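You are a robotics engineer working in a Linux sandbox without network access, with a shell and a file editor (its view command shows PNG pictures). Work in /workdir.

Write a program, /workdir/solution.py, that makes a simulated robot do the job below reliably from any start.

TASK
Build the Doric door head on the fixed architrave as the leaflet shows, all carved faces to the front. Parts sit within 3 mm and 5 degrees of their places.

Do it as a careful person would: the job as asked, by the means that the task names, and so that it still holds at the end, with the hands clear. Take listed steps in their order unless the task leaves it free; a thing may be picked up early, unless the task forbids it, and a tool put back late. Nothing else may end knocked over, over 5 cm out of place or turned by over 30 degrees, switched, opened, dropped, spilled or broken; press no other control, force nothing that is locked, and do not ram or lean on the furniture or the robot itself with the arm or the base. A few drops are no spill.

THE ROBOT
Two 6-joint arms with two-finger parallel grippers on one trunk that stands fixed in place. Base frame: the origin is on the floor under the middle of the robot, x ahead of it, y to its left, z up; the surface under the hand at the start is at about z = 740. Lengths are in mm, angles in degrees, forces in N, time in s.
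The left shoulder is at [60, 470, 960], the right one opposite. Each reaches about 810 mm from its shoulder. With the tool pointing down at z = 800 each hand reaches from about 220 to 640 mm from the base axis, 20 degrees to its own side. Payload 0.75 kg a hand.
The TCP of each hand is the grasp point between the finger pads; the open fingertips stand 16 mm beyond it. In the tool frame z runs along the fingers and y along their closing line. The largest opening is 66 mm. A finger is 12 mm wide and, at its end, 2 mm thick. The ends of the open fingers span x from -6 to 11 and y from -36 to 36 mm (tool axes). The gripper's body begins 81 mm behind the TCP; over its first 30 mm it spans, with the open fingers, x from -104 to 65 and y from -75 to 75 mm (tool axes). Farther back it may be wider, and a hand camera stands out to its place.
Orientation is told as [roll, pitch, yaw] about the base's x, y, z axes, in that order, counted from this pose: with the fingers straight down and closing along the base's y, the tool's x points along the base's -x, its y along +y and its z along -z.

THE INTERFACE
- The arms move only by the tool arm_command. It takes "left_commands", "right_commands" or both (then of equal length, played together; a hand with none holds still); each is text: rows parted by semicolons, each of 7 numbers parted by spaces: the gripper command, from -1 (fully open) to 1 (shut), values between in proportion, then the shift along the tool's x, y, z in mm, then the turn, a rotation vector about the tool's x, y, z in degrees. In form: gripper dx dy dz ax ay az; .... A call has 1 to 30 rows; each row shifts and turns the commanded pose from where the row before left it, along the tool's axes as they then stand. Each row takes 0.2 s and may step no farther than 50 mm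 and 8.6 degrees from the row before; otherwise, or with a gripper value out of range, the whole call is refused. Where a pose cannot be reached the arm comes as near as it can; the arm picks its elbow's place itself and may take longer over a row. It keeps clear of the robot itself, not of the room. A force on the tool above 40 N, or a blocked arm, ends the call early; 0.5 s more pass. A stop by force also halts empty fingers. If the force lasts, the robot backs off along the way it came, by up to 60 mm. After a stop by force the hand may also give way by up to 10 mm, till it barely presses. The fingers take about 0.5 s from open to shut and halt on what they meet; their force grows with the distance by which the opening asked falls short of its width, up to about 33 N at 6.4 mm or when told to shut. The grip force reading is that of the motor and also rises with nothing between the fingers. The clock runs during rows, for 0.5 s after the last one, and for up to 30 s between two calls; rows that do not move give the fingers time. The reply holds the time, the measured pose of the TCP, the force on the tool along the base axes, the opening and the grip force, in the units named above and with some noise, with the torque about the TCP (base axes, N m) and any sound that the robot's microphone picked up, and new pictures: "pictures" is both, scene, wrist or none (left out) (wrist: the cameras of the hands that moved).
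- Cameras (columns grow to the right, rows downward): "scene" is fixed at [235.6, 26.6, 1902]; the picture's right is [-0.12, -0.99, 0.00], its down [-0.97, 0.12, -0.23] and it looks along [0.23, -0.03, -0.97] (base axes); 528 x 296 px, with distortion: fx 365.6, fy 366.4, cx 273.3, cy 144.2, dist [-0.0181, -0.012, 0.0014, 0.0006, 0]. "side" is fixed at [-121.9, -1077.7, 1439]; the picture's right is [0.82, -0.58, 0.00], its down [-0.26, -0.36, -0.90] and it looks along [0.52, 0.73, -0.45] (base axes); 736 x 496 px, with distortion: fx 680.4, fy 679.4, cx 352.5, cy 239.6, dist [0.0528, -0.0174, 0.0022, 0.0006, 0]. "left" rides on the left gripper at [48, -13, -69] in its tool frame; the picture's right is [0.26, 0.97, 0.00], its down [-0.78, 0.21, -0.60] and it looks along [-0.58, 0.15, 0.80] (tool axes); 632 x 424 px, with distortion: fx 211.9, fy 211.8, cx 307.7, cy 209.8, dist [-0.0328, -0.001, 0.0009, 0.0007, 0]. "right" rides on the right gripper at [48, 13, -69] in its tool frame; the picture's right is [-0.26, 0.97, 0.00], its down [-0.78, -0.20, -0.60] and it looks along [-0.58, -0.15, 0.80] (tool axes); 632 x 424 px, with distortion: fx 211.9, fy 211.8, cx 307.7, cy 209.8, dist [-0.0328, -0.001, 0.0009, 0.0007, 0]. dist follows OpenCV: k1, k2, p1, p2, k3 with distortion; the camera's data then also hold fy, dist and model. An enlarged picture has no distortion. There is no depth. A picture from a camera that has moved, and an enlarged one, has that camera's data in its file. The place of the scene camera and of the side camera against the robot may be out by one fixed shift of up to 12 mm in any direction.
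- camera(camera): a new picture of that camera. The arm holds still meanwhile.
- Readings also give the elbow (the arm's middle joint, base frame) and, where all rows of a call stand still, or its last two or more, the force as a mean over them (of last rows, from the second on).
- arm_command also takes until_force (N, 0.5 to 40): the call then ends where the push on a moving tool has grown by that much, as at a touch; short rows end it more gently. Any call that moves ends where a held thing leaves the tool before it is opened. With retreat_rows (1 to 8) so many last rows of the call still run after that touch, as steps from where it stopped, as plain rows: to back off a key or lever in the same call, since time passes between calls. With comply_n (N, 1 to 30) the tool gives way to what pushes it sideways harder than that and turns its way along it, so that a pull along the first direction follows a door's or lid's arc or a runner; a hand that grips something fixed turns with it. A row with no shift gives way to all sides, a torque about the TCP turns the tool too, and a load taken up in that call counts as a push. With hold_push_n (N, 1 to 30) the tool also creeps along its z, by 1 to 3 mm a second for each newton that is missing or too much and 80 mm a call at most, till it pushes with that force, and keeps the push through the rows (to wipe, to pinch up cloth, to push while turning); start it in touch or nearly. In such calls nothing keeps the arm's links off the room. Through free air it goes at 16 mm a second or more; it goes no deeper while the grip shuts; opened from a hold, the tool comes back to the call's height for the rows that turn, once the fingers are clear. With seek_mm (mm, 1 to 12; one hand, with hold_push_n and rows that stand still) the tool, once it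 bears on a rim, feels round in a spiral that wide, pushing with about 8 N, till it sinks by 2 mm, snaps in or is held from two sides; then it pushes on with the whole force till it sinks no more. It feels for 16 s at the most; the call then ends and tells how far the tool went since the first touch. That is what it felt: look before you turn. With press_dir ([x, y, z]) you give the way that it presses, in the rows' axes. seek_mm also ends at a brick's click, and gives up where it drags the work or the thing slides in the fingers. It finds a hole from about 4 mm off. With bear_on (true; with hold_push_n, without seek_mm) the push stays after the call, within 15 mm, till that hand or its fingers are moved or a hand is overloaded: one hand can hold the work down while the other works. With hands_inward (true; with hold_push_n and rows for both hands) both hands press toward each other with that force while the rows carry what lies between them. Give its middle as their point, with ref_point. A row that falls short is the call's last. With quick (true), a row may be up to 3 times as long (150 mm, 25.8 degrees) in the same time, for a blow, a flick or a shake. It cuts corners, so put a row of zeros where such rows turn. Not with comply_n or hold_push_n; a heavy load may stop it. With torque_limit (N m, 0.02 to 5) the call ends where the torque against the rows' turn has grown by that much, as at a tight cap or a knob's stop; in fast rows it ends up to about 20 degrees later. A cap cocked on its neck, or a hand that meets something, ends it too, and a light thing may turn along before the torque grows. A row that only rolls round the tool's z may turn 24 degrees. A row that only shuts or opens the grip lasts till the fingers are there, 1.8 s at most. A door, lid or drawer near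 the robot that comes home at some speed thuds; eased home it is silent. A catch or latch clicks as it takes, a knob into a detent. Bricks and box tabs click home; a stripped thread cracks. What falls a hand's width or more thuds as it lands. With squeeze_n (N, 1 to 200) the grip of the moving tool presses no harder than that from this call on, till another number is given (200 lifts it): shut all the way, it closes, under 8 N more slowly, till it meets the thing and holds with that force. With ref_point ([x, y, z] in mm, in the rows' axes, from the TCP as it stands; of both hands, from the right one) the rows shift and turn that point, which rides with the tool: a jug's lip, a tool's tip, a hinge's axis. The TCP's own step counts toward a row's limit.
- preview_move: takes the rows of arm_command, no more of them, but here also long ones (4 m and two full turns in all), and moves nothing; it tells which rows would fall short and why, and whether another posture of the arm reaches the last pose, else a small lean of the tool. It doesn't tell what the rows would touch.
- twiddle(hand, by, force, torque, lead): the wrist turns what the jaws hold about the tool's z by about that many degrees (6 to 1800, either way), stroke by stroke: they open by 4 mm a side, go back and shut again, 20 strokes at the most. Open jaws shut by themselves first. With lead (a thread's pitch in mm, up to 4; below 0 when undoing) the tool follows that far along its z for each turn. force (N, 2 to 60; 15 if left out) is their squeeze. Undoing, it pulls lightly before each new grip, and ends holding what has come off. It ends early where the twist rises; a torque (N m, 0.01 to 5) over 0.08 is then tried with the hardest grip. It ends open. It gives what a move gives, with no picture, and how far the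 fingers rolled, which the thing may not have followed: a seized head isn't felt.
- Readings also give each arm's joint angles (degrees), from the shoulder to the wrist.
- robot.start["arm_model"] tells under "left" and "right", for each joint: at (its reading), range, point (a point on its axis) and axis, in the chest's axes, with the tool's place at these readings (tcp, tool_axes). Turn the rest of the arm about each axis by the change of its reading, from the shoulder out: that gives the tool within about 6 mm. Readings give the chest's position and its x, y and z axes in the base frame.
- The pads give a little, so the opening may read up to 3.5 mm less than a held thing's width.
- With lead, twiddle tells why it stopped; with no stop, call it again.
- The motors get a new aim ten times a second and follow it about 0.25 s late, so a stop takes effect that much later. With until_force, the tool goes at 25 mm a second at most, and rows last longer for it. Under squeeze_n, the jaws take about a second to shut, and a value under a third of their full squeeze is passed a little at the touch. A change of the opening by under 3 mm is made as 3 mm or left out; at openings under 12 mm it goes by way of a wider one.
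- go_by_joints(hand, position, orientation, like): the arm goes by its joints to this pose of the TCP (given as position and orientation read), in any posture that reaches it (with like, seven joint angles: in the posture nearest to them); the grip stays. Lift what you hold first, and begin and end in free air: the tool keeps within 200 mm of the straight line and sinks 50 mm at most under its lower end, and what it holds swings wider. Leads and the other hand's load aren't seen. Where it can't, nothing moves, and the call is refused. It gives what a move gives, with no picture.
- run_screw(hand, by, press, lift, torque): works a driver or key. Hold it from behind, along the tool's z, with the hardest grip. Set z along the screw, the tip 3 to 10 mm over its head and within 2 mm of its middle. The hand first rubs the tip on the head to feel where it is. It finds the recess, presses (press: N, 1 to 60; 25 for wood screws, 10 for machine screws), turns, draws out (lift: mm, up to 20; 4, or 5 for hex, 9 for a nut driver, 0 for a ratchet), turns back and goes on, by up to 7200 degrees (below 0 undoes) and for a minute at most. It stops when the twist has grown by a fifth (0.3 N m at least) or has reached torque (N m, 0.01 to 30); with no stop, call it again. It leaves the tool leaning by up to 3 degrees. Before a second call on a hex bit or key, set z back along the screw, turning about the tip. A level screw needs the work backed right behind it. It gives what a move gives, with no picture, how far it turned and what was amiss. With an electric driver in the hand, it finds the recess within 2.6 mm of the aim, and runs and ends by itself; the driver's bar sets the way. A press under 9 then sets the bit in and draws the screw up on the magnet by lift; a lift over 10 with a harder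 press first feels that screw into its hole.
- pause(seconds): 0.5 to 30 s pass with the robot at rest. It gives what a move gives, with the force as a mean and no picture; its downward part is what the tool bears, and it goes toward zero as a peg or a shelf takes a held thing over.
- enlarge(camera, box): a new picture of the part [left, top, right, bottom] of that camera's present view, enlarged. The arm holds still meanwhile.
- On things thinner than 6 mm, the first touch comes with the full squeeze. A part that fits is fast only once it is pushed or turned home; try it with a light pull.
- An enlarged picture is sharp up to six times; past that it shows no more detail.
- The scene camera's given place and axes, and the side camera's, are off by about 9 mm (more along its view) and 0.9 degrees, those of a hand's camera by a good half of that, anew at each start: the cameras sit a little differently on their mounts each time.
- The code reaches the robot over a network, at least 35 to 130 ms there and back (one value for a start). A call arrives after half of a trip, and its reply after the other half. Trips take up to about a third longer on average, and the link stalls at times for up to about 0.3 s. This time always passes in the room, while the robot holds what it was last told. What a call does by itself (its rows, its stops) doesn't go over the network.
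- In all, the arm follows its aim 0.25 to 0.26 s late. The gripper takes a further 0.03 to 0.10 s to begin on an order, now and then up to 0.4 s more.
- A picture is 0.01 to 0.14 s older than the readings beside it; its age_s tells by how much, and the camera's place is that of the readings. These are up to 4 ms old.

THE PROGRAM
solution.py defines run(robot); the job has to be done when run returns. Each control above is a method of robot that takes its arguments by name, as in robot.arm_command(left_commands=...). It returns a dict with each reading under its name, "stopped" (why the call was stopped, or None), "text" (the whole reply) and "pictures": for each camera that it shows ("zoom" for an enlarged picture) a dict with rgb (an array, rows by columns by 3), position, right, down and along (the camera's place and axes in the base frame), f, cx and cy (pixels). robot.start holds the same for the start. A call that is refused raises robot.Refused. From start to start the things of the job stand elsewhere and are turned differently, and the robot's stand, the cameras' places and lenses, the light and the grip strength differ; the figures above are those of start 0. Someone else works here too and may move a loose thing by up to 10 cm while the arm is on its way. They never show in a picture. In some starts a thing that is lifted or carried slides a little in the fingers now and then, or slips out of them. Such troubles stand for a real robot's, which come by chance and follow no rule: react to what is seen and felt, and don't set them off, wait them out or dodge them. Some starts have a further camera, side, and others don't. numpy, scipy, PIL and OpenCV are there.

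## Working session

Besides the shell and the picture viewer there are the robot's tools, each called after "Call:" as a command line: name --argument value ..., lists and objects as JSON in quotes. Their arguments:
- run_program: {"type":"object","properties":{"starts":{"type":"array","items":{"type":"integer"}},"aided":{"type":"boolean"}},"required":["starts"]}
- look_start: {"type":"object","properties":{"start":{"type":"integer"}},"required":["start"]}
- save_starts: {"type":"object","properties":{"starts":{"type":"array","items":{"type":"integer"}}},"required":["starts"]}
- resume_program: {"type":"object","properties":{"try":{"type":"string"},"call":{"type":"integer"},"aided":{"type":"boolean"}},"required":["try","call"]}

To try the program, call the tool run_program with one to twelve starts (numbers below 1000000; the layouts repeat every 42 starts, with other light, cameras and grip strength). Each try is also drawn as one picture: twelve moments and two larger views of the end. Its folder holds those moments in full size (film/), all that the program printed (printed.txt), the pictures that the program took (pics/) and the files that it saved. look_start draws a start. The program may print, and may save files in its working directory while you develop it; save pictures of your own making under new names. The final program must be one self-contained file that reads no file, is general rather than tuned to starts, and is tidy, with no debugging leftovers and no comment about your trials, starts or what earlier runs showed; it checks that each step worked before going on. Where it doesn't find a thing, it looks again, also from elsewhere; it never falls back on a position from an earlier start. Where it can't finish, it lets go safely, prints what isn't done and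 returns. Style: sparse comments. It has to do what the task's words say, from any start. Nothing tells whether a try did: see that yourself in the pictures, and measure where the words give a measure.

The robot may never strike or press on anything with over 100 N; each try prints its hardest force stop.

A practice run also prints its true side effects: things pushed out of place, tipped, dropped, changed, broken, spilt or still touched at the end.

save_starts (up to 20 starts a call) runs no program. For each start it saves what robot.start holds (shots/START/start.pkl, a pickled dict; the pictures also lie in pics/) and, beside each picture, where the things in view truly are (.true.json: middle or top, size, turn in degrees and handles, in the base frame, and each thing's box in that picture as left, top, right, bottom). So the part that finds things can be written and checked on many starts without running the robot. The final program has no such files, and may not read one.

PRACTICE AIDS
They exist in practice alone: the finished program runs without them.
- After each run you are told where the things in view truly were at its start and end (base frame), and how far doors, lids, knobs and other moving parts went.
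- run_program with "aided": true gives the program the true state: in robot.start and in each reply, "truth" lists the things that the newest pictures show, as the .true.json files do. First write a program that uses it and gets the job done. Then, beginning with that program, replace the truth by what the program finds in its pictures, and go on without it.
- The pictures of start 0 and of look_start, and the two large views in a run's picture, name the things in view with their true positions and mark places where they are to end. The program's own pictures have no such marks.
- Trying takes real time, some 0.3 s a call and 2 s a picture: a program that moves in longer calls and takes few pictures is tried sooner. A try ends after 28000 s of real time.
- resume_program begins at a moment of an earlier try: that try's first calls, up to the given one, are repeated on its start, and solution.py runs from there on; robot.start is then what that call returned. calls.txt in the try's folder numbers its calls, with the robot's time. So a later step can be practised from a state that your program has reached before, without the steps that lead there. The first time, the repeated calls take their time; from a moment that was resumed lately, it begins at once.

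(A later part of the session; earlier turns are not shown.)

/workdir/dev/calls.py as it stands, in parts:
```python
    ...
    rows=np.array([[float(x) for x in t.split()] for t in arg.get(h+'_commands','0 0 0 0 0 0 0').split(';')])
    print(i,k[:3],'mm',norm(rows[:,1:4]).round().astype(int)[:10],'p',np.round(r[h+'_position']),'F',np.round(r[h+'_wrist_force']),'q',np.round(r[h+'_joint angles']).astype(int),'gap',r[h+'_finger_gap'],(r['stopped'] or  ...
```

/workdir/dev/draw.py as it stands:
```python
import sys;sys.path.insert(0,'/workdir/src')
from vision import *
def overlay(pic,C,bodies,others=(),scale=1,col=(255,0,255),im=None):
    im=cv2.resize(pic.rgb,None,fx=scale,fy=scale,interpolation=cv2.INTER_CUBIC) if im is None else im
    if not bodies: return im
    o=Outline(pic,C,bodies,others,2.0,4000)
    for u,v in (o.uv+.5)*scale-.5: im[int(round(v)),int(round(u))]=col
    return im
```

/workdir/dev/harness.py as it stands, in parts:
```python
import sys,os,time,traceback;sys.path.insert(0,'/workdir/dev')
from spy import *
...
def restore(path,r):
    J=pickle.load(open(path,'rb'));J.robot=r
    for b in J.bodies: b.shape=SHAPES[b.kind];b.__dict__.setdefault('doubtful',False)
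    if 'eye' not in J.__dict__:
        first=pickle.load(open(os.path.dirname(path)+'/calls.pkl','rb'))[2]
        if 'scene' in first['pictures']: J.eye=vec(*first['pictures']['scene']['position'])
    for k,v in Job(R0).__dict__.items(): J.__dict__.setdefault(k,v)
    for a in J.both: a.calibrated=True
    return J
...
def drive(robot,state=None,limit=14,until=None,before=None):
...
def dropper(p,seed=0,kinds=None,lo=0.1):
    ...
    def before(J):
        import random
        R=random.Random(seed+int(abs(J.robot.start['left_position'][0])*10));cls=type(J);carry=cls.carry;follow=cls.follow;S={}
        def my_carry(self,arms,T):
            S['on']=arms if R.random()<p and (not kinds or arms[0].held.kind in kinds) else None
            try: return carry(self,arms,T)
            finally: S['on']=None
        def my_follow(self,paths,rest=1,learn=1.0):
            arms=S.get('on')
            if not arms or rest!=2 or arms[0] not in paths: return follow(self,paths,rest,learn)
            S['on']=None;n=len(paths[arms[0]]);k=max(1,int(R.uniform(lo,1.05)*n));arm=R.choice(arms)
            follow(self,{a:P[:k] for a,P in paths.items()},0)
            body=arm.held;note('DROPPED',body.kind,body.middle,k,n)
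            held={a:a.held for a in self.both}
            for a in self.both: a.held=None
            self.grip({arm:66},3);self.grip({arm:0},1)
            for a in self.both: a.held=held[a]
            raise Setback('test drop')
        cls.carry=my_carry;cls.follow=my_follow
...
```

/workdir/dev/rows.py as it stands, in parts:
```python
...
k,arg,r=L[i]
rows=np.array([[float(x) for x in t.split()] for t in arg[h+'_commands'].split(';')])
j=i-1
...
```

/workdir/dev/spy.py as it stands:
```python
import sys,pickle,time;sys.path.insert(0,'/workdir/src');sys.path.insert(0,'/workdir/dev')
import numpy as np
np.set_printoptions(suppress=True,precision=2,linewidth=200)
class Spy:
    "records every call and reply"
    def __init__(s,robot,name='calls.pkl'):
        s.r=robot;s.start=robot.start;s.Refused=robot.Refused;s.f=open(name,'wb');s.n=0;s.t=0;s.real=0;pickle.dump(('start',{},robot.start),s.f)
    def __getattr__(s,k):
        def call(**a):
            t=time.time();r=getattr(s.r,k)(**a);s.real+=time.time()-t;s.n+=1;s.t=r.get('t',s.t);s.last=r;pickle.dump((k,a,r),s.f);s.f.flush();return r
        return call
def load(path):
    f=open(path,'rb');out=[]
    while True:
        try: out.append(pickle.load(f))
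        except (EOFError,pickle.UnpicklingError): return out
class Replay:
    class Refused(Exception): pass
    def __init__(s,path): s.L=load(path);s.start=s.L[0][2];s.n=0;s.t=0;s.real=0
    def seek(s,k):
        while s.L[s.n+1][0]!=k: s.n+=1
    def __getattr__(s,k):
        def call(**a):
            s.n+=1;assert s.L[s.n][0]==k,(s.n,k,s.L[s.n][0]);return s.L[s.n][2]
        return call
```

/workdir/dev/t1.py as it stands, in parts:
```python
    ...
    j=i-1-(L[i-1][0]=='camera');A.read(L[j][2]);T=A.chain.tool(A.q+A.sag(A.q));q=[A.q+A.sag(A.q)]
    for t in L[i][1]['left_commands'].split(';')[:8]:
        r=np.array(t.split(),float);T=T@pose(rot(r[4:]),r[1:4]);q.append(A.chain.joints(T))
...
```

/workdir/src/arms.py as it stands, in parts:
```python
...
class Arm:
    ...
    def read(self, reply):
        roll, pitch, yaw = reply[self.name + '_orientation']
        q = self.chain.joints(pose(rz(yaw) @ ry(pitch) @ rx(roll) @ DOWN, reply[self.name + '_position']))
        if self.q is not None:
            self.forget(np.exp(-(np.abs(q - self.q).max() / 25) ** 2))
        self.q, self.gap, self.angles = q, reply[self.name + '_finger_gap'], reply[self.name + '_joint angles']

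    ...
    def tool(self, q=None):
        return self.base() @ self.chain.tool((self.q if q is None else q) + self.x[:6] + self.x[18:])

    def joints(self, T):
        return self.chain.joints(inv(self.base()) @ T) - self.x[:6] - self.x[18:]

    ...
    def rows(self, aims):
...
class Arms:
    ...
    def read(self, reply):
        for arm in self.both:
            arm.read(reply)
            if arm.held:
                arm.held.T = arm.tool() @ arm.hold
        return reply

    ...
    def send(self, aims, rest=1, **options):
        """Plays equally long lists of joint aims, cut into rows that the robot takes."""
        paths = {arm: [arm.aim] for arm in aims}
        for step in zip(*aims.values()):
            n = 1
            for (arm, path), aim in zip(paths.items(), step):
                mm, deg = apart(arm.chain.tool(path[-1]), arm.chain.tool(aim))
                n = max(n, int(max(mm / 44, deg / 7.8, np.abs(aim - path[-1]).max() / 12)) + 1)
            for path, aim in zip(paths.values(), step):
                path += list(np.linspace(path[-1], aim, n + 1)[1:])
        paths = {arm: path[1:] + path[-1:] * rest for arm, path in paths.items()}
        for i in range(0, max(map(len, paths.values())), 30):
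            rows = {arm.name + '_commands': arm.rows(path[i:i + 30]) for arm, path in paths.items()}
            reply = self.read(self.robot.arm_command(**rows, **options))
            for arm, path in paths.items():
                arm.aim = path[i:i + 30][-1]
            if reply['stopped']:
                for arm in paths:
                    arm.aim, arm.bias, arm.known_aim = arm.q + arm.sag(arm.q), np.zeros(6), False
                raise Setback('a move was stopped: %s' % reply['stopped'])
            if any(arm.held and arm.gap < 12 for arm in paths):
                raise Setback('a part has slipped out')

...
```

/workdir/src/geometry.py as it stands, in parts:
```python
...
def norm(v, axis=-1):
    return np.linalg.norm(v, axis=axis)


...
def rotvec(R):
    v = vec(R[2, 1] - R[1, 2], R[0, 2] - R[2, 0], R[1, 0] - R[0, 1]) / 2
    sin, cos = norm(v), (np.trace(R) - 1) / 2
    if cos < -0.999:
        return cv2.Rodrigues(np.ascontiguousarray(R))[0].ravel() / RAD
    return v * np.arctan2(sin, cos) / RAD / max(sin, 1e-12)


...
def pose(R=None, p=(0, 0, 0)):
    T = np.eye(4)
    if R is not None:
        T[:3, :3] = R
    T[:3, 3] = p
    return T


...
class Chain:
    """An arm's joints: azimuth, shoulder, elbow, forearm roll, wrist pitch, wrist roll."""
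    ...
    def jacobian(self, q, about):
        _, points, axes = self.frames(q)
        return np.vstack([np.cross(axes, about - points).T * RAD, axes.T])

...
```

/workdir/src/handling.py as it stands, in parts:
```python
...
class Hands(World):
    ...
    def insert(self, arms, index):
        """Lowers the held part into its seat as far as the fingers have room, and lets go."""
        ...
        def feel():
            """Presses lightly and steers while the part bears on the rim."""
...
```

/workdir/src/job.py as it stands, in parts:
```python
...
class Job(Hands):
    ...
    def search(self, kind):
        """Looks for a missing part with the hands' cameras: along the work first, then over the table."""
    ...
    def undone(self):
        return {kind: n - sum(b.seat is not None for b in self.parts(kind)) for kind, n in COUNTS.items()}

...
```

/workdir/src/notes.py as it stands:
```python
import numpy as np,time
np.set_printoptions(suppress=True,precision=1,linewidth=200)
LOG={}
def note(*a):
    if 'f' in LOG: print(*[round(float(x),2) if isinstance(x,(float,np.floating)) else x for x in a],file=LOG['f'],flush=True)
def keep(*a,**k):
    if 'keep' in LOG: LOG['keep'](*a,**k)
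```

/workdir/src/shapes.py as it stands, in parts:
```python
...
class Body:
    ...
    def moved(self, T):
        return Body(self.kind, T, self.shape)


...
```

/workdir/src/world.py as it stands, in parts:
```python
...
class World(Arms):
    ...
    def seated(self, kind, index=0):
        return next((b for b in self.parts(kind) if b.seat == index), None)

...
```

```bash
cd /workdir; ls runs | tr '\n' ' '; cat > dev/dentstat.py <<'E'
import sys,re,glob,numpy as np
np.set_printoptions(precision=1,suppress=True,linewidth=200)
num=lambda s:[float(x) for x in re.findall(r'-?\d+\.?\d*(?:e-?\d+)?',s)]
for d in sys.argv[1:]:
  for f in sorted(glob.glob('/workdir/runs/%s/log.txt'%d)):
    txt=open(f).read()
    for seg in txt.split('SAVED ')[1:]:
        if 'INSERT dentil' not in seg: continue
        g=re.search(r"\[\('(\w)', np.int64\((\d+)",seg) or re.search(r"\[\('(\w)', \D*(\d+)",seg)
        L=seg.split('\n');tot=np.zeros(6);on=False;sc=[];feel=[];ins=[];down=[]
        for l in L:
            if 'gaps' in l: on=True
            if 'MISS' in l or (down and 'look' in l and len(ins)>1): on=False
            if on and 'refit dentil' in l and not feel:
                v=num(l);tot+=v[-6:];sc.append(v[0])
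            if ' feel ' in l: feel.append(num(l)[2])
            if l.strip().startswith('in '): ins.append(num(l)[:5])
            if l.strip().startswith('down'): down.append(num(l)[:3])
        print(f.split('/')[-2][:3]+f.split('/')[-2][9:],L[0].split()[0],g.group(1)+g.group(2),'sc %.2f'%np.median(sc),'tot',tot[[0,2,4]],'rim %.1f'%(feel[1] if len(feel)>1 else 99),len(feel),'in',np.array(ins[0])[[0,2,4]] if ins else '','down',np.array(down[-1])[[0,2]] if down else '',len(down))
E
python dev/dentstat.py '032_*'
```

```text
010_start0 010_start12 010_start8 010_start9 011_start0 012_start0 013_start1 013_start10 013_start5 014_start10 014_start5 015_start0 016_start0 017_start0 018_start0 018_start1 018_start10 019_start1 020_start0 020_start2 020_start3 020_start4 020_start5 020_start6 021_start4 022_start10 022_start11 022_start12 022_start7 022_start8 022_start9 023_start13 024_start14 024_start15 024_start16 024_start17 024_start18 024_start19 025_start14 025_start15 025_start16 025_start18 025_start4 025_start9 026_start1 026_start12 026_start5 026_start7 027_start1 028_start1 029_start7 030_start15 031_start20 031_start21 032_start22 032_start23 032_start24 032_start25 032_start26 032_start27 03222 474 l33 sc 0.45 tot [0.2 0.2 0.3] rim 0.6 7 in [0.  8.3 0.9] down [-1.4  0.9] 1
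03222 506 r33 sc 0.41 tot [ 1.3 -0.3  0.5] rim 4.4 2 in [-0.1  4.6  0.3] down [-1.4  0.9] 1
03222 536 r35 sc 0.40 tot [1.4 3.4 0.2] rim 5.3 2 in [-0.1  5.4 -0.2] down [-1.1  0.5] 2
03222 561 l31 sc 0.51 tot [ 0.3 -2.9  3.9] rim 0.6 3 in [0.8 2.9 1.1] down [-0.2  1.2] 1
03222 587 r41 sc 0.41 tot [ 7.1 -6.4 23.9] rim 1.0 5 in [-0.2  4.5 -0.2] down [-0.6  0.6] 1
03222 617 l39 sc 0.42 tot [ 3.5 -3.6 16.8] rim 1.6 3 in [-0.2  4.7  0. ] down [-1.4  0.5] 2
03222 647 l45 sc 0.49 tot [0.9 0.1 1. ] rim 0.9 4 in [ 0.7  3.8 -1. ] down [0.2 0.3] 1
03222 675 r27 sc 0.43 tot [0.4 0.  0.3] rim 1.7 3 in [0.7 4.1 0.7] down [0.5 0.6] 1
03223 391 l33 sc 0.44 tot [ 0.2 -0.2  0.5] rim 3.3 2 in [-1.1  2.8  1.5] down [0.3 1.2] 1
03223 420 r33 sc 0.34 tot [ 2.1 -1.1 -0.2] rim 2.4 3 in [0.5 3.4 0.2] down [-1.6  1. ] 1
03223 448 l33 sc 0.45 tot [ 0.7 -0.8  0.4] rim -0.3 5 in [-0.7  3.3  1.2] down [-0.2  1.4] 1
03223 500 l45 sc 0.46 tot [-2.9  1.3 -1.9] rim -1.2 14 in [ 3.3  9.7 -0. ] down [1. 1.] 1
03223 552 r41 sc 0.38 tot [ 13.6 -17.9  55.6] rim 3.4 2 in [-1.2  3.6  0.3] down [-1.1  0.7] 1
03223 579 r41 sc 0.29 tot [ 12.2 -11.8  25.1] rim -4.6 7 in  down  0
03224 420 r33 sc 0.48 tot [ 0.6  0.3 -0.1] rim 3.3 2 in [-0.1  3.7  0.3] down [-0.7  1. ] 1
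03224 450 l35 sc 0.43 tot [ 0.9 -0.2  0.4] rim -1.1 3 in [0.2 2.9 1.1] down [-0.9  0.8] 1
03224 477 r31 sc 0.46 tot [0.2 0.2 0.1] rim 0.3 4 in [-0.2  4.3 -0.7] down [-0.8  0.9] 1
03224 511 l31 sc 0.50 tot [ 0.3 -0.5  0.1] rim 0.9 6 in [1.2 3.4 1. ] down [0.8 0.3] 1
03224 542 l39 sc 0.33 tot [0.5 0.4 0.2] rim 2.9 2 in [ 1.3  3.3 -2.2] down [ 0.3 -0.1] 1
03224 571 r37 sc 0.42 tot [0.3 0.  0.2] rim -2.7 4 in [-0.4  3.  -0.1] down [-1.1  0.5] 1
03224 600 r41 sc 0.39 tot [ 4.6 -3.  10.1] rim 1.0 4 in [ 0.   3.2 -0.5] down [-0.8  0.6] 1
03224 664 l47 sc 0.45 tot [-0.5  1.3  0.9] rim 0.6 3 in [0.6 5.6 1.1] down [ 0.7 -0.1] 1
03225 376 r33 sc 0.47 tot [ 0.4 -1.9  3.5] rim 3.5 2 in [-1.1  3.8  0.4] down [-1.6  0.7] 1
03225 404 r33 sc 0.51 tot [ 0.2 -0.1  0.1] rim 2.0 3 in [-0.4  3.2 -1.2] down [1.6 1.1] 1
03225 433 r33 sc 0.48 tot [0.8 0.3 0.2] rim -0.2 6 in [-0.6  8.   0.3] down [-0.5  0.6] 1
03225 464 r35 sc 0.43 tot [0.3 0.3 0. ] rim 1.6 5 in [-1.   2.8  0. ] down [-0.9  0.5] 1
03225 494 r31 sc 0.43 tot [0.4 0.5 0.2] rim 0.5 3 in [0.2 3.1 0.6] down [0.3 1. ] 1
03225 521 l39 sc 0.40 tot [0.8 2.3 0.9] rim 4.3 2 in [ 0.6  5.4 -0.3] down [-0.4  0.4] 1
03225 551 r39 sc 0.42 tot [ 14.2 -17.8  51.7] rim -0.4 5 in [ 1.1  5.  -1.4] down [-0.8  0.6] 1
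03225 583 l45 sc 0.53 tot [-0.7  1.5  0.3] rim 1.2 7 in [-0.1 11.8  0.5] down [ 0.1 -0.1] 1
03226 403 r33 sc 0.42 tot [2.6 0.3 0.4] rim 1.8 7 in [ 0.9  9.9 -0.1] down [-0.7  1.2] 1
03226 435 r35 sc 0.34 tot [ 20.  -16.2  32. ] rim 2.0 3 in [-1.2  3.1  1.4] down [-0.7  0.9] 1
03226 463 r31 sc 0.42 tot [ 1.2  0.2 -0.2] rim -0.3 4 in [0.4 4.1 0.6] down [-0.7  0.8] 1
03226 493 l31 sc 0.39 tot [-0.2 -1.2 -0.6] rim 1.1 3 in [0.3 3.8 0.5] down [-0.9  0.8] 1
03226 523 r39 sc 0.36 tot [ 11.8 -11.5  22. ] rim 0.6 6 in [-0.1  4.1  0.8] down [-0.   0.9] 1
03226 554 l39 sc 0.39 tot [ 11.4 -20.9  67.3] rim 2.0 3 in [-0.3  2.5 -0.5] down [-0.5  0.9] 1
03226 582 l45 sc 0.54 tot [ 0.7  0.8 -0.1] rim 1.1 5 in [ 0.   3.3 -0.2] down [0.5 0.2] 1
03226 608 l33 sc 0.37 tot [ 0.8 -1.9 -0.3] rim 4.1 2 in [0.2 4.  0.3] down [0.  0.9] 1
03227 453 l33 sc 0.55 tot [1.  0.2 0.2] rim 0.7 3 in [ 1.2  4.1 -0.6] down [-1.6  1. ] 1
03227 484 l33 sc 0.54 tot [0.9 0.7 0.2] rim 0.8 6 in [-0.   3.5 -0.3] down [-0.7  0.9] 1
03227 517 r35 sc 0.41 tot [0.1 0.1 0.4] rim 4.3 2 in [-0.7  4.4  0.9] down [-0.5  0.5] 1
03227 545 r31 sc 0.47 tot [0.3 0.1 0.2] rim 0.0 7 in [-0.2  3.2  1.3] down [-0.7  0.7] 1
03227 576 r31 sc 0.44 tot [0.1 0.2 0.1] rim 2.8 2 in [0.2 3.1 0.7] down [-0.8  1.2] 1
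03227 603 r41 sc 0.42 tot [-0.4  0.8  0.1] rim -0.8 7 in [-0.2  8.7  0.7] down [-1.1  0.4] 1
03227 636 l39 sc 0.46 tot [-0.1  0.5  0.3] rim 3.6 2 in [-0.1  4.3  0.6] down [-1.1  0.2] 1
03227 664 l45 sc 0.50 tot [ 0.5 -0.1  7.8] rim 3.3 2 in [ 2.6  4.2 -3.4] down [-0.2 -6.6] 4
03227 717 l50 sc 0.61 tot [0.  1.7 0.9] rim -1.7 7 in [0.3 4.1 0.3] down [0.6 0.9] 2
```

```bash
cd /workdir; cat > dev/slips.py <<'E'
import sys,re,glob;sys.path.insert(0,'/workdir/dev')
from harness import *
for f in sorted(glob.glob('/workdir/runs/0[123]*/log.txt')):
    txt=open(f).read();L=None
    for seg in txt.split('SAVED ')[1:]:
        m=re.search(r'SETBACK (\d+) (.*(left the tool|slipped out|passed its limit).*)',seg)
        if not m: continue
        L=L or load(f.replace('log.txt','calls.pkl'));n=int(m.group(1));k=re.search(r'PICK (\w+)',seg)
        base=int(txt.split('SAVED ')[1].split()[0]);
        if n>=len(L): continue
        r=L[n][2];h='left' if 'left_commands' in L[n][1] else 'right'
        g=[c for c in L[max(1,n-25):n] if c[0]=='arm_command' and c[2][h+'_finger_gap']<64 and c[1].get(h+'_commands','').startswith('1.0')]
        print(f.split('/')[-2],n,k and k.group(1),m.group(3),h,np.round(r[h+'_position']),'two' if len([a for a in L[n][1] if 'commands' in a])>1 else '',m.group(2)[:9],'DONE' in txt and txt.split('DONE')[-1][:12])
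E
python dev/slips.py
```

```text
Traceback (most recent call last):
  File "/workdir/dev/slips.py", line 8, in <module>
    L=L or load(f.replace('log.txt','calls.pkl'));n=int(m.group(1));k=re.search(r'PICK (\w+)',seg)
           ~~~~^^^^^^^^^^^^^^^^^^^^^^^^^^^^^^^^^^
  File "/workdir/dev/spy.py", line 13, in load
    f=open(path,'rb');out=[]
FileNotFoundError: [Errno 2] No such file or directory: '/workdir/runs/018_start1/calls.pkl'
```

```bash
cd /workdir; sed -i "s|        L=L or load|        if not os.path.exists(f.replace('log.txt','calls.pkl')): print(f,m.group(2)[:60],re.findall(r'PICK (\\\\w+)',seg));continue\n        L=L or load|" dev/slips.py; python dev/slips.py
```

```text
/workdir/runs/018_start1/log.txt a move was stopped: stopped in row 6 (right hand): the held  ['panel']
/workdir/runs/018_start1/log.txt a move was stopped: stopped in row 6 (right hand): the held  ['panel']
/workdir/runs/018_start1/log.txt a move was stopped: stopped in row 30 (right hand): the held ['panel']
/workdir/runs/020_start0/log.txt a move was stopped: stopped in row 6 (right hand): the held  ['triglyph']
/workdir/runs/020_start2/log.txt a move was stopped: stopped in row 6 (left hand): the held t ['corona']
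/workdir/runs/020_start3/log.txt a move was stopped: stopped in row 4 (left hand): the force  ['band']
/workdir/runs/020_start4/log.txt a move was stopped: stopped in row 5 (left hand): the force  ['band']
/workdir/runs/020_start6/log.txt a move was stopped: stopped in row 5 (left hand): the force  ['band']
022_start11 804 crown left the tool left [353. -22. 854.]  in row 22  {'triglyph'
022_start8 123 triglyph left the tool left [462.   2. 878.]  in row 8   {'triglyph'
022_start8 318 panel passed its limit left [582. 112. 929.]  in row 3   {'triglyph'
022_start9 124 triglyph left the tool right [ 468. -426.  897.]  in row 4   stopped
SAV
024_start17 381 band passed its limit left [717. 254. 786.]  in row 4   {'triglyph'
025_start14 875 corona passed its limit left [731. 328. 775.]  in row 4   {'triglyph'
025_start9 688 corona left the tool left [364. 166. 852.] two in row 4   {'triglyph'
026_start12 418 panel passed its limit right [ 561. -151.  917.]  in row 3   {'triglyph'
026_start12 827 panel passed its limit right [558. -24. 878.]  in row 9   {'triglyph'
032_start22 374 band left the tool left [337. 167. 893.] two in row 5   {'triglyph'
032_start22 794 crown passed its limit left [713. 444. 807.]  in row 5   {'triglyph'
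032_start27 382 band passed its limit left [703. 231. 800.]  in row 5   {'triglyph'
```

```bash
cd /workdir; cat > solution.py <<'E'
import sys;sys.path.insert(0,'/workdir/dev')
from harness import *
def run(robot):
    L=load('/workdir/runs/032_start27/calls.pkl');rows=L[382][1]['left_commands'].split(';')
    def show(r): print(r['t'],r['left_position'],r['left_wrist_force'],r['left_moment'],r['left_joint angles'],r['left_finger_gap'],r['stopped'])
    show(robot.pause(seconds=0.5))
    for i in range(0,10):
        r=robot.arm_command(left_commands=rows[i]);show(r)
        if r['stopped']: break
    robot.camera(camera='left');robot.camera(camera='scene')
E
```

```text
(no output)
```

Call:
resume_program --try "032_start27" --call 381

```text
start 27: the program ran to its end; ended at 624 s after 13 calls; force stops 0; side effects: head band is still touched; picture: runs/033_start27/film.png
truly, at the start (base frame, mm): grooved triglyph middle [326.0, -206.0, 779.0], turned -56.0 degrees; grooved triglyph middle [357.0, -357.0, 779.0], turned -108.0 degrees; grooved triglyph middle [500.0, -311.0, 779.0], turned -128.0 degrees; grooved triglyph middle [510.0, -449.0, 779.0], turned -57.0 degrees; rosette panel middle [610.0, -327.0, 773.0], turned -91.0 degrees; rosette panel middle [621.0, -448.0, 773.0], turned -92.0 degrees; rosette panel middle [705.0, -401.0, 773.0], turned -103.0 degrees; slotted dentil band middle [718.0, 225.0, 762.0], turned -3.0 degrees; dovetailed dentil middle [366.0, 171.0, 751.0], turned -89.0 degrees; dovetailed dentil middle [385.0, 111.0, 751.0], turned -106.0 degrees; dovetailed dentil middle [383.0, 33.0, 751.0], turned -96.0 degrees; dovetailed dentil middle [402.0, -45.0, 751.0], turned -76.0 degrees; dovetailed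 dentil middle [490.0, -57.0, 751.0], turned -108.0 degrees; dovetailed dentil middle [507.0, -155.0, 751.0], turned -51.0 degrees; dovetailed dentil middle [404.0, -174.0, 751.0], turned -74.0 degrees; dovetailed dentil middle [451.0, -117.0, 751.0], turned -71.0 degrees
truly, at the end (base frame, mm): grooved triglyph middle [570.0, 151.0, 837.0], turned -90.0 degrees; grooved triglyph middle [570.0, 37.0, 837.0], turned -89.0 degrees; grooved triglyph middle [570.0, -77.0, 837.0], turned -90.0 degrees; grooved triglyph middle [570.0, -191.0, 837.0], turned -90.0 degrees; rosette panel middle [570.0, -134.0, 831.0], turned -90.0 degrees; rosette panel middle [571.0, -20.0, 831.0], turned -90.0 degrees; rosette panel middle [570.0, 95.0, 831.0], turned -90.0 degrees; slotted dentil band middle [694.0, 228.0, 833.0], turned -3.0 degrees; dovetailed dentil middle [366.0, 171.0, 751.0], turned -89.0 degrees; dovetailed dentil middle [385.0, 111.0, 751.0], turned -106.0 degrees; dovetailed dentil middle [383.0, 33.0, 751.0], turned -96.0 degrees; dovetailed dentil middle [402.0, -45.0, 751.0], turned -76.0 degrees; dovetailed dentil middle [490.0, -57.0, 751.0], turned -108.0 degrees; dovetailed dentil middle [388.0, -121.0, 751.0], turned -60.0 degrees; dovetailed dentil middle [404.0, -174.0, 751.0], turned -74.0 degrees; dovetailed dentil middle [451.0, -117.0, 751.0], turned -71.0 degrees
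614.7 [711.8, 226.5, 804.6] [2.9, -1.0, -8.1] [-0.07, -0.13, -0.07] [24.5, 61.2, 0.0, 46.9, -23.7, 37.1, 36.9] 41.4 None
615.6 [710.1, 227.6, 805.8] [10.6, -5.4, -11.2] [-0.06, -0.12, -0.09] [24.5, 61.0, 0.0, 46.9, -23.3, 38.0, 36.3] 41.4 None
616.4 [708.1, 229.0, 804.5] [24.5, -12.7, -15.2] [-0.04, -0.1, -0.06] [24.5, 61.0, 0.0, 46.8, -23.0, 38.9, 36.1] 41.4 None
617.2 [705.4, 229.9, 802.9] [28.9, -14.0, -16.9] [0.0, -0.13, -0.03] [24.5, 60.9, 0.0, 46.8, -22.5, 39.8, 35.3] 41.4 None
618.5 [701.6, 231.8, 797.3] [12.3, -6.1, -7.2] [-0.04, -0.16, -0.07] [24.5, 60.9, 0.0, 47.6, -22.3, 40.2, 35.3] 41.4 None
619.4 [699.1, 231.3, 800.4] [13.9, -5.7, -8.4] [0.0, -0.13, -0.02] [24.6, 60.3, 0.0, 47.9, -21.9, 41.0, 34.7] 41.4 None
620.2 [697.5, 231.7, 806.9] [7.6, -3.1, -8.2] [-0.08, -0.11, -0.07] [24.6, 59.6, 0.0, 47.9, -21.3, 42.1, 34.0] 41.4 None
621.0 [695.1, 232.2, 815.1] [5.7, -2.9, -7.6] [-0.02, -0.1, -0.04] [24.6, 58.4, 0.0, 48.5, -20.7, 43.1, 33.1] 41.4 None
621.9 [694.0, 231.4, 823.8] [7.6, -3.1, -8.2] [-0.02, -0.14, -0.05] [24.7, 57.5, 0.0, 48.5, -20.4, 44.0, 32.7] 41.4 None
622.8 [692.7, 230.0, 831.5] [8.7, -4.4, -7.1] [-0.03, -0.14, -0.04] [24.9, 56.7, 0.0, 48.5, -20.3, 44.9, 32.5] 41.4 None
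623.6 [692.0, 226.6, 843.6] [16.1, -7.4, -6.9] [-0.04, -0.11, -0.09] [25.2, 55.5, 0.0, 48.8, -20.0, 45.2, 31.7] 41.4 None
```

```bash
cd /workdir; cat > solution.py <<'E'
import sys;sys.path.insert(0,'/workdir/dev')
from harness import *
def run(robot):
    ch=Chain(vec(60,470,960));S={}
    def Q(r):
        ro,pi,ya=r['left_orientation'];return ch.joints(pose(rz(ya)@ry(pi)@rx(ro)@DOWN,r['left_position']))
    def show(r,tag=''): print(tag,r['t'],np.round(r['left_position']),np.round(r['left_wrist_force']),Q(r)[1:3].round(2),'lag',(S['aim']-Q(r))[[1,2,4]].round(2),r['stopped'] and r['stopped'][:20]);return r
    np.set_printoptions(precision=2)
    r=robot.pause(seconds=0.5);S['aim']=Q(r);show(r)
    r=robot.go_by_joints(hand='left',position=r['left_position'],orientation=r['left_orientation'],like=r['left_joint angles']);show(r,'go')
    def step(d,n=1):
        rows=[]
        for _ in range(n):
            s=inv(ch.tool(S['aim']))@ch.tool(S['aim']+d);S['aim']=S['aim']+d
            rows.append(' '.join('%.4f'%v for v in (1,*s[:3,3],*rotvec(s[:3,:3]))))
        return show(robot.arm_command(left_commands=';'.join(rows)))
    for i in range(7): step(vec(0,-0.7,0,0,0,0))
    show(robot.pause(seconds=5),'pause')
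    for i in range(5): step(vec(0,-0.7,0,0,0,0))
    for i in range(8): step(vec(0,0.9,0,0,0,0))
E
```

```text
(no output)
```

Call:
resume_program --try "032_start27" --call 381

```text
start 27: the program ran to its end; ended at 638 s after 23 calls; force stops 1, the hardest at 40 N; side effects: head band is still touched; picture: runs/034_start27/film.png
truly, at the start (base frame, mm): grooved triglyph middle [326.0, -206.0, 779.0], turned -56.0 degrees; grooved triglyph middle [357.0, -357.0, 779.0], turned -108.0 degrees; grooved triglyph middle [500.0, -311.0, 779.0], turned -128.0 degrees; grooved triglyph middle [510.0, -449.0, 779.0], turned -57.0 degrees; rosette panel middle [610.0, -327.0, 773.0], turned -91.0 degrees; rosette panel middle [621.0, -448.0, 773.0], turned -92.0 degrees; rosette panel middle [705.0, -401.0, 773.0], turned -103.0 degrees; slotted dentil band middle [718.0, 225.0, 762.0], turned -3.0 degrees; dovetailed dentil middle [366.0, 171.0, 751.0], turned -89.0 degrees; dovetailed dentil middle [385.0, 111.0, 751.0], turned -106.0 degrees; dovetailed dentil middle [383.0, 33.0, 751.0], turned -96.0 degrees; dovetailed dentil middle [402.0, -45.0, 751.0], turned -76.0 degrees; dovetailed dentil middle [490.0, -57.0, 751.0], turned -108.0 degrees; dovetailed dentil middle [507.0, -155.0, 751.0], turned -51.0 degrees; dovetailed dentil middle [404.0, -174.0, 751.0], turned -74.0 degrees; dovetailed dentil middle [451.0, -117.0, 751.0], turned -71.0 degrees
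truly, at the end (base frame, mm): grooved triglyph middle [570.0, 151.0, 837.0], turned -90.0 degrees; grooved triglyph middle [570.0, 37.0, 837.0], turned -89.0 degrees; grooved triglyph middle [570.0, -77.0, 837.0], turned -90.0 degrees; grooved triglyph middle [570.0, -191.0, 837.0], turned -90.0 degrees; rosette panel middle [570.0, -134.0, 831.0], turned -90.0 degrees; rosette panel middle [571.0, -20.0, 831.0], turned -90.0 degrees; rosette panel middle [570.0, 95.0, 831.0], turned -90.0 degrees; slotted dentil band middle [704.0, 233.0, 762.0], turned -3.0 degrees; dovetailed dentil middle [366.0, 171.0, 751.0], turned -89.0 degrees; dovetailed dentil middle [385.0, 111.0, 751.0], turned -106.0 degrees; dovetailed dentil middle [383.0, 33.0, 751.0], turned -96.0 degrees; dovetailed dentil middle [402.0, -45.0, 751.0], turned -76.0 degrees; dovetailed dentil middle [490.0, -57.0, 751.0], turned -108.0 degrees; dovetailed dentil middle [388.0, -121.0, 751.0], turned -60.0 degrees; dovetailed dentil middle [404.0, -174.0, 751.0], turned -74.0 degrees; dovetailed dentil middle [451.0, -117.0, 751.0], turned -71.0 degrees
 614.4 [712. 227. 804.] [ 3. -2. -9.] [61.1  47.14] lag [0. 0. 0.] None
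go 615.3 [708. 229. 792.] [-6.  3.  0.] [61.85 47.58] lag [-0.76 -0.44 -0.25] None
 616.1 [706. 229. 790.] [ 4. -0. -4.] [61.99 47.58] lag [-1.59 -0.43 -0.48] None
 616.9 [706. 229. 789.] [13. -6. -7.] [62.04 47.63] lag [-2.34 -0.49 -0.42] None
 617.7 [706. 230. 789.] [17. -8. -9.] [61.91 48.02] lag [-2.92 -0.88  0.02] None
 618.6 [705. 229. 791.] [ 21. -10. -10.] [61.43 48.41] lag [-3.13 -1.27  0.07] None
 619.4 [705. 230. 790.] [ 26. -13. -14.] [61.36 48.85] lag [-3.76 -1.71  0.29] None
 620.2 [705. 230. 790.] [ 20. -10. -14.] [61.32 48.82] lag [-4.42 -1.68  0.08] None
 621.1 [705. 230. 791.] [ 24. -11. -17.] [61.29 48.77] lag [-5.09 -1.62  0.04] None
pause 626.7 [706. 230. 795.] [ 24. -10. -16.] [61.01 48.75] lag [-4.81 -1.61  0.05] None
 627.8 [706. 229. 795.] [ 3. -2. -2.] [60.99 48.76] lag [-5.49 -1.62  0.24] stopped in row 1 (le
 628.6 [705. 230. 794.] [-5.  2. -3.] [61.03 48.74] lag [-6.23 -1.6  -0.1 ] None
 629.4 [705. 229. 793.] [14. -7. -5.] [60.96 49.12] lag [-6.87 -1.98  0.43] None
 630.3 [705. 230. 794.] [ 7. -4. -8.] [60.91 49.07] lag [-7.52 -1.93  0.23] None
 631.1 [706. 229. 801.] [ 5. -1. -7.] [60.45 48.67] lag [-7.75 -1.53 -0.19] None
 632.0 [706. 228. 801.] [ 6. -3. -7.] [60.42 48.87] lag [-6.82 -1.72  0.17] None
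 632.8 [706. 229. 801.] [-1.  2. -4.] [60.35 48.99] lag [-5.85 -1.84  0.13] None
 633.6 [706. 228. 801.] [-5.  3.  0.] [60.4  48.93] lag [-5.01 -1.79  0.31] None
 634.6 [703. 230. 786.] [-10.   5.   1.] [61.67 48.73] lag [-5.38 -1.59 -0.33] None
 635.4 [703. 230. 782.] [-2.  0.  1.] [62.03 48.76] lag [-4.83 -1.62  0.07] None
 636.2 [701. 231. 774.] [ 4. -2.  4.] [62.66 49.08] lag [-4.56 -1.94  0.71] None
 637.1 [702. 231. 774.] [-4.  1. 10.] [62.71 49.06] lag [-3.71 -1.92  0.82] None
 637.9 [702. 231. 773.] [-10.   3.  18.] [62.71 49.24] lag [-2.82 -2.1   1.36] None
```

```bash
cd /workdir; ls runs/033_start27/pics runs/033_start27/film | head -40; python - <<'E'
import cv2,glob,numpy as np
fs=sorted(glob.glob('/workdir/runs/033_start27/pics/*.png'));print(fs)
ims=[cv2.imread(f) for f in fs[-2:]]
ims=[cv2.resize(i,None,fx=480/i.shape[0],fy=480/i.shape[0]) for i in ims]
cv2.imwrite('/workdir/v/a.png',np.hstack(ims))
E
```

```text
runs/033_start27/film:
00_0s.png
01_43s.png
02_71s.png
03_101s.png
04_129s.png
05_165s.png
06_221s.png
07_274s.png
08_341s.png
09_428s.png
10_533s.png
11_624s.png

runs/033_start27/pics:
425_left.json
425_left.png
437_left.json
437_left.png
438_scene.json
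438_scene.png
['/workdir/runs/033_start27/pics/425_left.png', '/workdir/runs/033_start27/pics/437_left.png', '/workdir/runs/033_start27/pics/438_scene.png']
```

View /workdir/v/a.png

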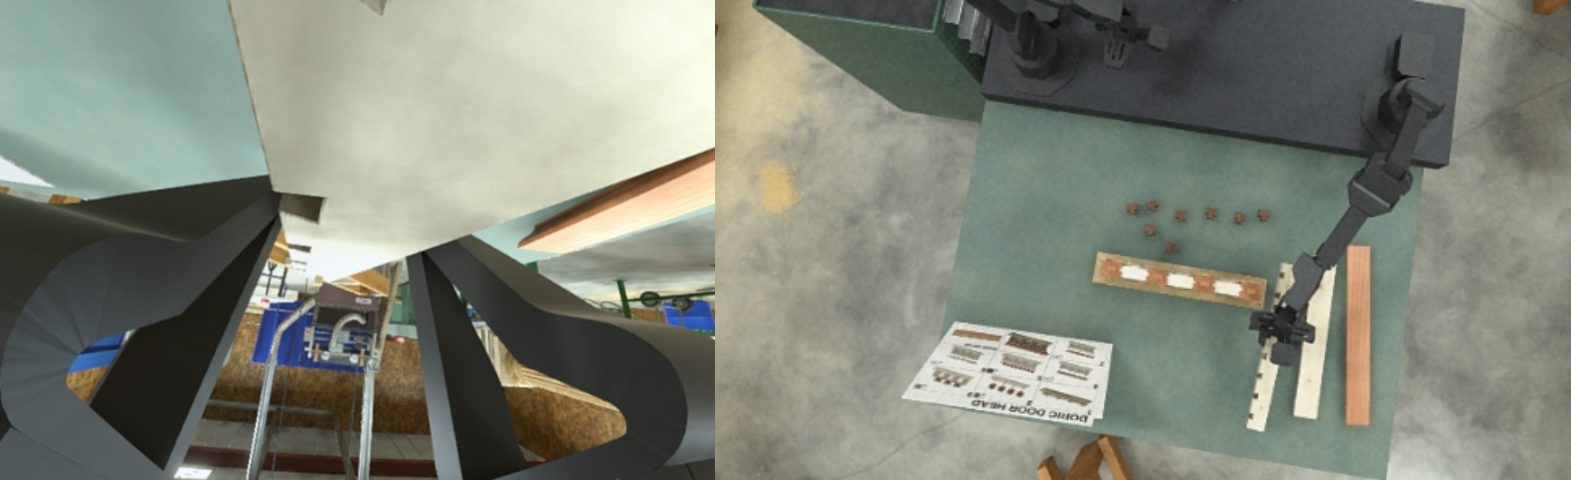

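```bash
cd /workdir; cat > solution.py <<'E'
import sys;sys.path.insert(0,'/workdir/dev')
from harness import *
def run(robot):
    ch=Chain(vec(60,470,960));S={'g':1}
    L=load('/workdir/runs/032_start27/calls.pkl');rows=L[382][1]['left_commands'].split(';')
    print(robot.preview_move(left_commands=';'.join(rows[:10]))['text'][:600])
    def Q(r):
        ro,pi,ya=r['left_orientation'];return ch.joints(pose(rz(ya)@ry(pi)@rx(ro)@DOWN,r['left_position']))
    def show(r,tag=''):
        q=Q(r);J=ch.jacobian(q,np.array(r['left_position']));tau=J[:3].T@np.array(r['left_wrist_force'])/RAD/1000+J[3:].T@np.array(r['left_moment'])
        print(tag,r['t'],np.round(r['left_position']),'tau',tau[[1,2,4]],q[1:3].round(2),'lag',(S['aim']-q)[[1,2,4]].round(2),r['text'].split('stops so far')[-1][-150:] if r['stopped'] else '');return r
    np.set_printoptions(precision=2)
    r=robot.pause(seconds=0.5);S['aim']=Q(r);show(r)
    r=robot.go_by_joints(hand='left',position=r['left_position'],orientation=r['left_orientation'],like=r['left_joint angles']);show(r,'go')
    def step(d,n=1):
        rows=[]
        for _ in range(n):
            s=inv(ch.tool(S['aim']))@ch.tool(S['aim']+d);S['aim']=S['aim']+d
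            rows.append(' '.join('%.4f'%v for v in (S['g'],*s[:3,3],*rotvec(s[:3,:3]))))
        return show(robot.arm_command(left_commands=';'.join(rows)))
    step(vec(0,-2.5,0,0,0,0),2)
    for i in range(3): step(vec(0,-1,0,0,0,0))
    step(vec(0,1,0,0,0,0),9);step(vec(0,1,0,0,0,0),2)
    S['g']=-0.7;step(np.zeros(6),3);print('open')
    for i in range(12): step(vec(0,-0.7,0,0,0,0))
E
```

```text
(no output)
```

Call:
resume_program --try "032_start27" --call 381

```text
start 27: the program ran to its end; ended at 636 s after 22 calls; force stops 2, the hardest at 40 N; side effects: none; picture: runs/035_start27/film.png
truly, at the start (base frame, mm): grooved triglyph middle [326.0, -206.0, 779.0], turned -56.0 degrees; grooved triglyph middle [357.0, -357.0, 779.0], turned -108.0 degrees; grooved triglyph middle [500.0, -311.0, 779.0], turned -128.0 degrees; grooved triglyph middle [510.0, -449.0, 779.0], turned -57.0 degrees; rosette panel middle [610.0, -327.0, 773.0], turned -91.0 degrees; rosette panel middle [621.0, -448.0, 773.0], turned -92.0 degrees; rosette panel middle [705.0, -401.0, 773.0], turned -103.0 degrees; slotted dentil band middle [718.0, 225.0, 762.0], turned -3.0 degrees; dovetailed dentil middle [366.0, 171.0, 751.0], turned -89.0 degrees; dovetailed dentil middle [385.0, 111.0, 751.0], turned -106.0 degrees; dovetailed dentil middle [383.0, 33.0, 751.0], turned -96.0 degrees; dovetailed dentil middle [402.0, -45.0, 751.0], turned -76.0 degrees; dovetailed dentil middle [490.0, -57.0, 751.0], turned -108.0 degrees; dovetailed dentil middle [507.0, -155.0, 751.0], turned -51.0 degrees; dovetailed dentil middle [404.0, -174.0, 751.0], turned -74.0 degrees; dovetailed dentil middle [451.0, -117.0, 751.0], turned -71.0 degrees
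truly, at the end (base frame, mm): grooved triglyph middle [570.0, 151.0, 837.0], turned -90.0 degrees; grooved triglyph middle [570.0, 37.0, 837.0], turned -89.0 degrees; grooved triglyph middle [570.0, -77.0, 837.0], turned -90.0 degrees; grooved triglyph middle [570.0, -191.0, 837.0], turned -90.0 degrees; rosette panel middle [570.0, -134.0, 831.0], turned -90.0 degrees; rosette panel middle [571.0, -20.0, 831.0], turned -90.0 degrees; rosette panel middle [570.0, 95.0, 831.0], turned -90.0 degrees; slotted dentil band middle [708.0, 232.0, 762.0], turned -3.0 degrees; dovetailed dentil middle [366.0, 171.0, 751.0], turned -89.0 degrees; dovetailed dentil middle [385.0, 111.0, 751.0], turned -106.0 degrees; dovetailed dentil middle [383.0, 33.0, 751.0], turned -96.0 degrees; dovetailed dentil middle [402.0, -45.0, 751.0], turned -76.0 degrees; dovetailed dentil middle [490.0, -57.0, 751.0], turned -108.0 degrees; dovetailed dentil middle [388.0, -121.0, 751.0], turned -60.0 degrees; dovetailed dentil middle [404.0, -174.0, 751.0], turned -74.0 degrees; dovetailed dentil middle [451.0, -117.0, 751.0], turned -71.0 degrees
every row is in reach
 614.7 [712. 226. 805.] tau [5.45 2.49 0.1 ] [61.11 47.06] lag [0. 0. 0.] 
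go 615.6 [708. 229. 792.] tau [0.83 1.41 0.89] [61.96 47.3 ] lag [-0.85 -0.24 -0.36] 
 616.9 [704. 231. 784.] tau [1.16 0.33 0.01] [62.07 48.35] lag [-5.96 -1.29 -0.12] n row 2 (left hand): the force on the tool passed its limit at 40 N (the readings are from after the stop); the commanded pose is now the measured one
 617.9 [704. 231. 784.] tau [ 1.9  -0.78 -1.22] [62.06 48.47] lag [-6.96 -1.41 -0.09] 
 618.7 [704. 230. 785.] tau [ 3.29 -0.91 -1.93] [61.91 48.44] lag [-7.8  -1.38 -0.12] 
 619.5 [706. 229. 799.] tau [ 2.47 -1.47 -2.13] [60.52 48.83] lag [-7.41 -1.77 -0.03] 
 622.0 [705. 232. 772.] tau [-16.44  -6.     0.48] [63.53 47.92] lag [-1.43 -0.86  0.88] 
 623.0 [706. 231. 772.] tau [-2.15 -2.2  -1.05] [63.78 47.4 ] lag [ 0.32 -0.34  0.83] n row 2 (left hand): the force on the tool passed its limit at 40 N (the readings are from after the stop); the commanded pose is now the measured one
 625.3 [706. 231. 772.] tau [-0.02 -0.16 -0.11] [63.75 47.5 ] lag [ 0.36 -0.44  1.03] 
open
 626.1 [705. 232. 772.] tau [-0.12 -1.92 -1.54] [63.74 47.47] lag [-0.33 -0.41  0.44] 
 627.0 [705. 231. 772.] tau [ 1.38 -1.43 -1.66] [63.72 47.46] lag [-1.02 -0.4   0.63] 
 627.8 [707. 229. 781.] tau [ 0.88 -1.69 -1.77] [62.82 47.84] lag [-0.81 -0.78  1.12] 
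 628.6 [709. 229. 788.] tau [ 2.31  0.36 -0.65] [62.15 47.97] lag [-0.84 -0.91  1.13] 
 629.5 [709. 228. 795.] tau [3.25 1.5  0.15] [61.54 47.88] lag [-0.93 -0.82  0.71] 
 630.3 [712. 228. 806.] tau [ 1.72 -0.38 -0.97] [60.79 47.66] lag [-0.89 -0.6   0.54] 
 631.2 [714. 227. 817.] tau [ 0.67 -1.75 -1.77] [59.64 48.13] lag [-0.43 -1.07  0.94] 
 632.1 [714. 226. 820.] tau [ 2.59  0.91 -0.18] [59.39 48.16] lag [-0.88 -1.1   0.93] 
 632.9 [717. 226. 833.] tau [ 1.51 -1.12 -1.36] [58.55 47.76] lag [-0.74 -0.7   0.53] 
 633.9 [718. 225. 842.] tau [ 1.63 -0.1  -0.62] [57.59 48.24] lag [-0.49 -1.18  0.92] 
 634.9 [719. 225. 850.] tau [ 0.92 -2.14 -2.11] [56.74 48.6 ] lag [-0.34 -1.54  1.15] 
 635.8 [720. 224. 857.] tau [ 0.56 -1.69 -1.55] [56.16 48.59] lag [-0.46 -1.53  1.11]
```

```bash
cd /workdir; cat > solution.py <<'E'
import sys;sys.path.insert(0,'/workdir/dev')
from harness import *
def run(robot):
    L=load('/workdir/runs/032_start27/calls.pkl');a=L[380][1]['left_commands'].split(';');b=L[382][1]['left_commands'].split(';')
    def show(r): print(r['t'],r['left_position'],r['left_wrist_force'],r['left_joint angles'],r['left_finger_gap'],r['stopped'])
    rows=a[:-2]+b
    ch=Chain(vec(60,470,960));r=robot.pause(seconds=0.5);show(r)
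    ro,pi,ya=r['left_orientation'];T=pose(rz(ya)@ry(pi)@rx(ro)@DOWN,r['left_position'])
    for w in rows[:15]: w=np.array(w.split(),float);T=T@pose(rot(w[4:]),w[1:4])
    print('aim',T[:3,3],ch.joints(T))
    show(robot.arm_command(left_commands=';'.join(rows[:15])))
E
```

```text
(no output)
```

Call:
resume_program --try "032_start27" --call 379

```text
start 27: the program ran to its end; ended at 616 s after 2 calls; force stops 0; side effects: head band is still touched; picture: runs/036_start27/film.png
truly, at the start (base frame, mm): grooved triglyph middle [326.0, -206.0, 779.0], turned -56.0 degrees; grooved triglyph middle [357.0, -357.0, 779.0], turned -108.0 degrees; grooved triglyph middle [500.0, -311.0, 779.0], turned -128.0 degrees; grooved triglyph middle [510.0, -449.0, 779.0], turned -57.0 degrees; rosette panel middle [610.0, -327.0, 773.0], turned -91.0 degrees; rosette panel middle [621.0, -448.0, 773.0], turned -92.0 degrees; rosette panel middle [705.0, -401.0, 773.0], turned -103.0 degrees; slotted dentil band middle [718.0, 225.0, 762.0], turned -3.0 degrees; dovetailed dentil middle [366.0, 171.0, 751.0], turned -89.0 degrees; dovetailed dentil middle [385.0, 111.0, 751.0], turned -106.0 degrees; dovetailed dentil middle [383.0, 33.0, 751.0], turned -96.0 degrees; dovetailed dentil middle [402.0, -45.0, 751.0], turned -76.0 degrees; dovetailed dentil middle [490.0, -57.0, 751.0], turned -108.0 degrees; dovetailed dentil middle [507.0, -155.0, 751.0], turned -51.0 degrees; dovetailed dentil middle [404.0, -174.0, 751.0], turned -74.0 degrees; dovetailed dentil middle [451.0, -117.0, 751.0], turned -71.0 degrees
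truly, at the end (base frame, mm): grooved triglyph middle [570.0, 151.0, 837.0], turned -90.0 degrees; grooved triglyph middle [570.0, 37.0, 837.0], turned -89.0 degrees; grooved triglyph middle [570.0, -77.0, 837.0], turned -90.0 degrees; grooved triglyph middle [570.0, -191.0, 837.0], turned -90.0 degrees; rosette panel middle [570.0, -134.0, 831.0], turned -90.0 degrees; rosette panel middle [571.0, -20.0, 831.0], turned -90.0 degrees; rosette panel middle [570.0, 95.0, 831.0], turned -90.0 degrees; slotted dentil band middle [702.0, 222.0, 891.0], turned -4.0 degrees; dovetailed dentil middle [366.0, 171.0, 751.0], turned -89.0 degrees; dovetailed dentil middle [385.0, 111.0, 751.0], turned -106.0 degrees; dovetailed dentil middle [383.0, 33.0, 751.0], turned -96.0 degrees; dovetailed dentil middle [402.0, -45.0, 751.0], turned -76.0 degrees; dovetailed dentil middle [490.0, -57.0, 751.0], turned -108.0 degrees; dovetailed dentil middle [388.0, -121.0, 751.0], turned -60.0 degrees; dovetailed dentil middle [404.0, -174.0, 751.0], turned -74.0 degrees; dovetailed dentil middle [451.0, -117.0, 751.0], turned -71.0 degrees
612.5 [714.5, 224.9, 773.0] [-9.1, 3.7, 2.5] [24.5, 64.9, 0.0, 46.3, -26.3, 33.2, 39.9] 41.4 None
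aim [700.9 219.5 930. ] [-25.3  48.7  47.6  19.5  45.9 -31. ]
616.1 [698.4, 220.1, 902.2] [16.5, -8.0, -3.8] [25.5, 50.8, 0.0, 48.4, -20.0, 45.3, 31.9] 41.4 None
```

```bash
cd /workdir; cat dev/spy.py; cat > solution.py <<'E'
import sys;sys.path.insert(0,'/workdir/dev')
from harness import *
def before(J):
    cls=type(J);ch=cls.check_hold;last={}
    cam=J.robot.robot.camera if hasattr(J.robot,'robot') else None
    rd=cls.read
    def read(self,reply):
        if reply.get('truth'): last['t']=reply['truth']
        return rd(self,reply)
    def my(self,arm,focus=None):
        before=arm.held.moved(arm.tool()@arm.hold).middle
        ok=ch(self,arm,focus)
        r=self.robot.camera(camera=arm.name);T=r.get('truth') or []
        D=[t for t in T if 'dentil' in t['name'] and 'band' not in t['name']]
        m=arm.held.middle
        if D:
            t=min(D,key=lambda t:norm(np.array(t['middle'])-m));print(t if not last.get('p') else '');last['p']=1
            b=[t for t in T if 'band' in t['name']]
            off=np.array(b[0]['middle'])-self.seated('band').middle if b else last.get('off',np.zeros(3));last['off']=off
            print('est-true before',before+off-t['middle'],'after',m+off-t['middle'],'off',off,'pitch',rotvec(inv(self.frame.T)[:3,:3]@arm.held.T[:3,:3]),t.get('size'),ok)
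        return ok
    cls.check_hold=my
def run(robot): drive(robot,'032_start23/state579.pkl',limit=1,until=lambda J:J.undone()['dentil']<3,before=before)
E
```

```text
import sys,pickle,time;sys.path.insert(0,'/workdir/src');sys.path.insert(0,'/workdir/dev')
import numpy as np
np.set_printoptions(suppress=True,precision=2,linewidth=200)
class Spy:
    "records every call and reply"
    def __init__(s,robot,name='calls.pkl'):
        s.r=robot;s.start=robot.start;s.Refused=robot.Refused;s.f=open(name,'wb');s.n=0;s.t=0;s.real=0;pickle.dump(('start',{},robot.start),s.f)
    def __getattr__(s,k):
        def call(**a):
            t=time.time();r=getattr(s.r,k)(**a);s.real+=time.time()-t;s.n+=1;s.t=r.get('t',s.t);s.last=r;pickle.dump((k,a,r),s.f);s.f.flush();return r
        return call
def load(path):
    f=open(path,'rb');out=[]
    while True:
        try: out.append(pickle.load(f))
        except (EOFError,pickle.UnpicklingError): return out
class Replay:
    class Refused(Exception): pass
    def __init__(s,path): s.L=load(path);s.start=s.L[0][2];s.n=0;s.t=0;s.real=0
    def seek(s,k):
        while s.L[s.n+1][0]!=k: s.n+=1
    def __getattr__(s,k):
        def call(**a):
            s.n+=1;assert s.L[s.n][0]==k,(s.n,k,s.L[s.n][0]);return s.L[s.n][2]
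        return call
```

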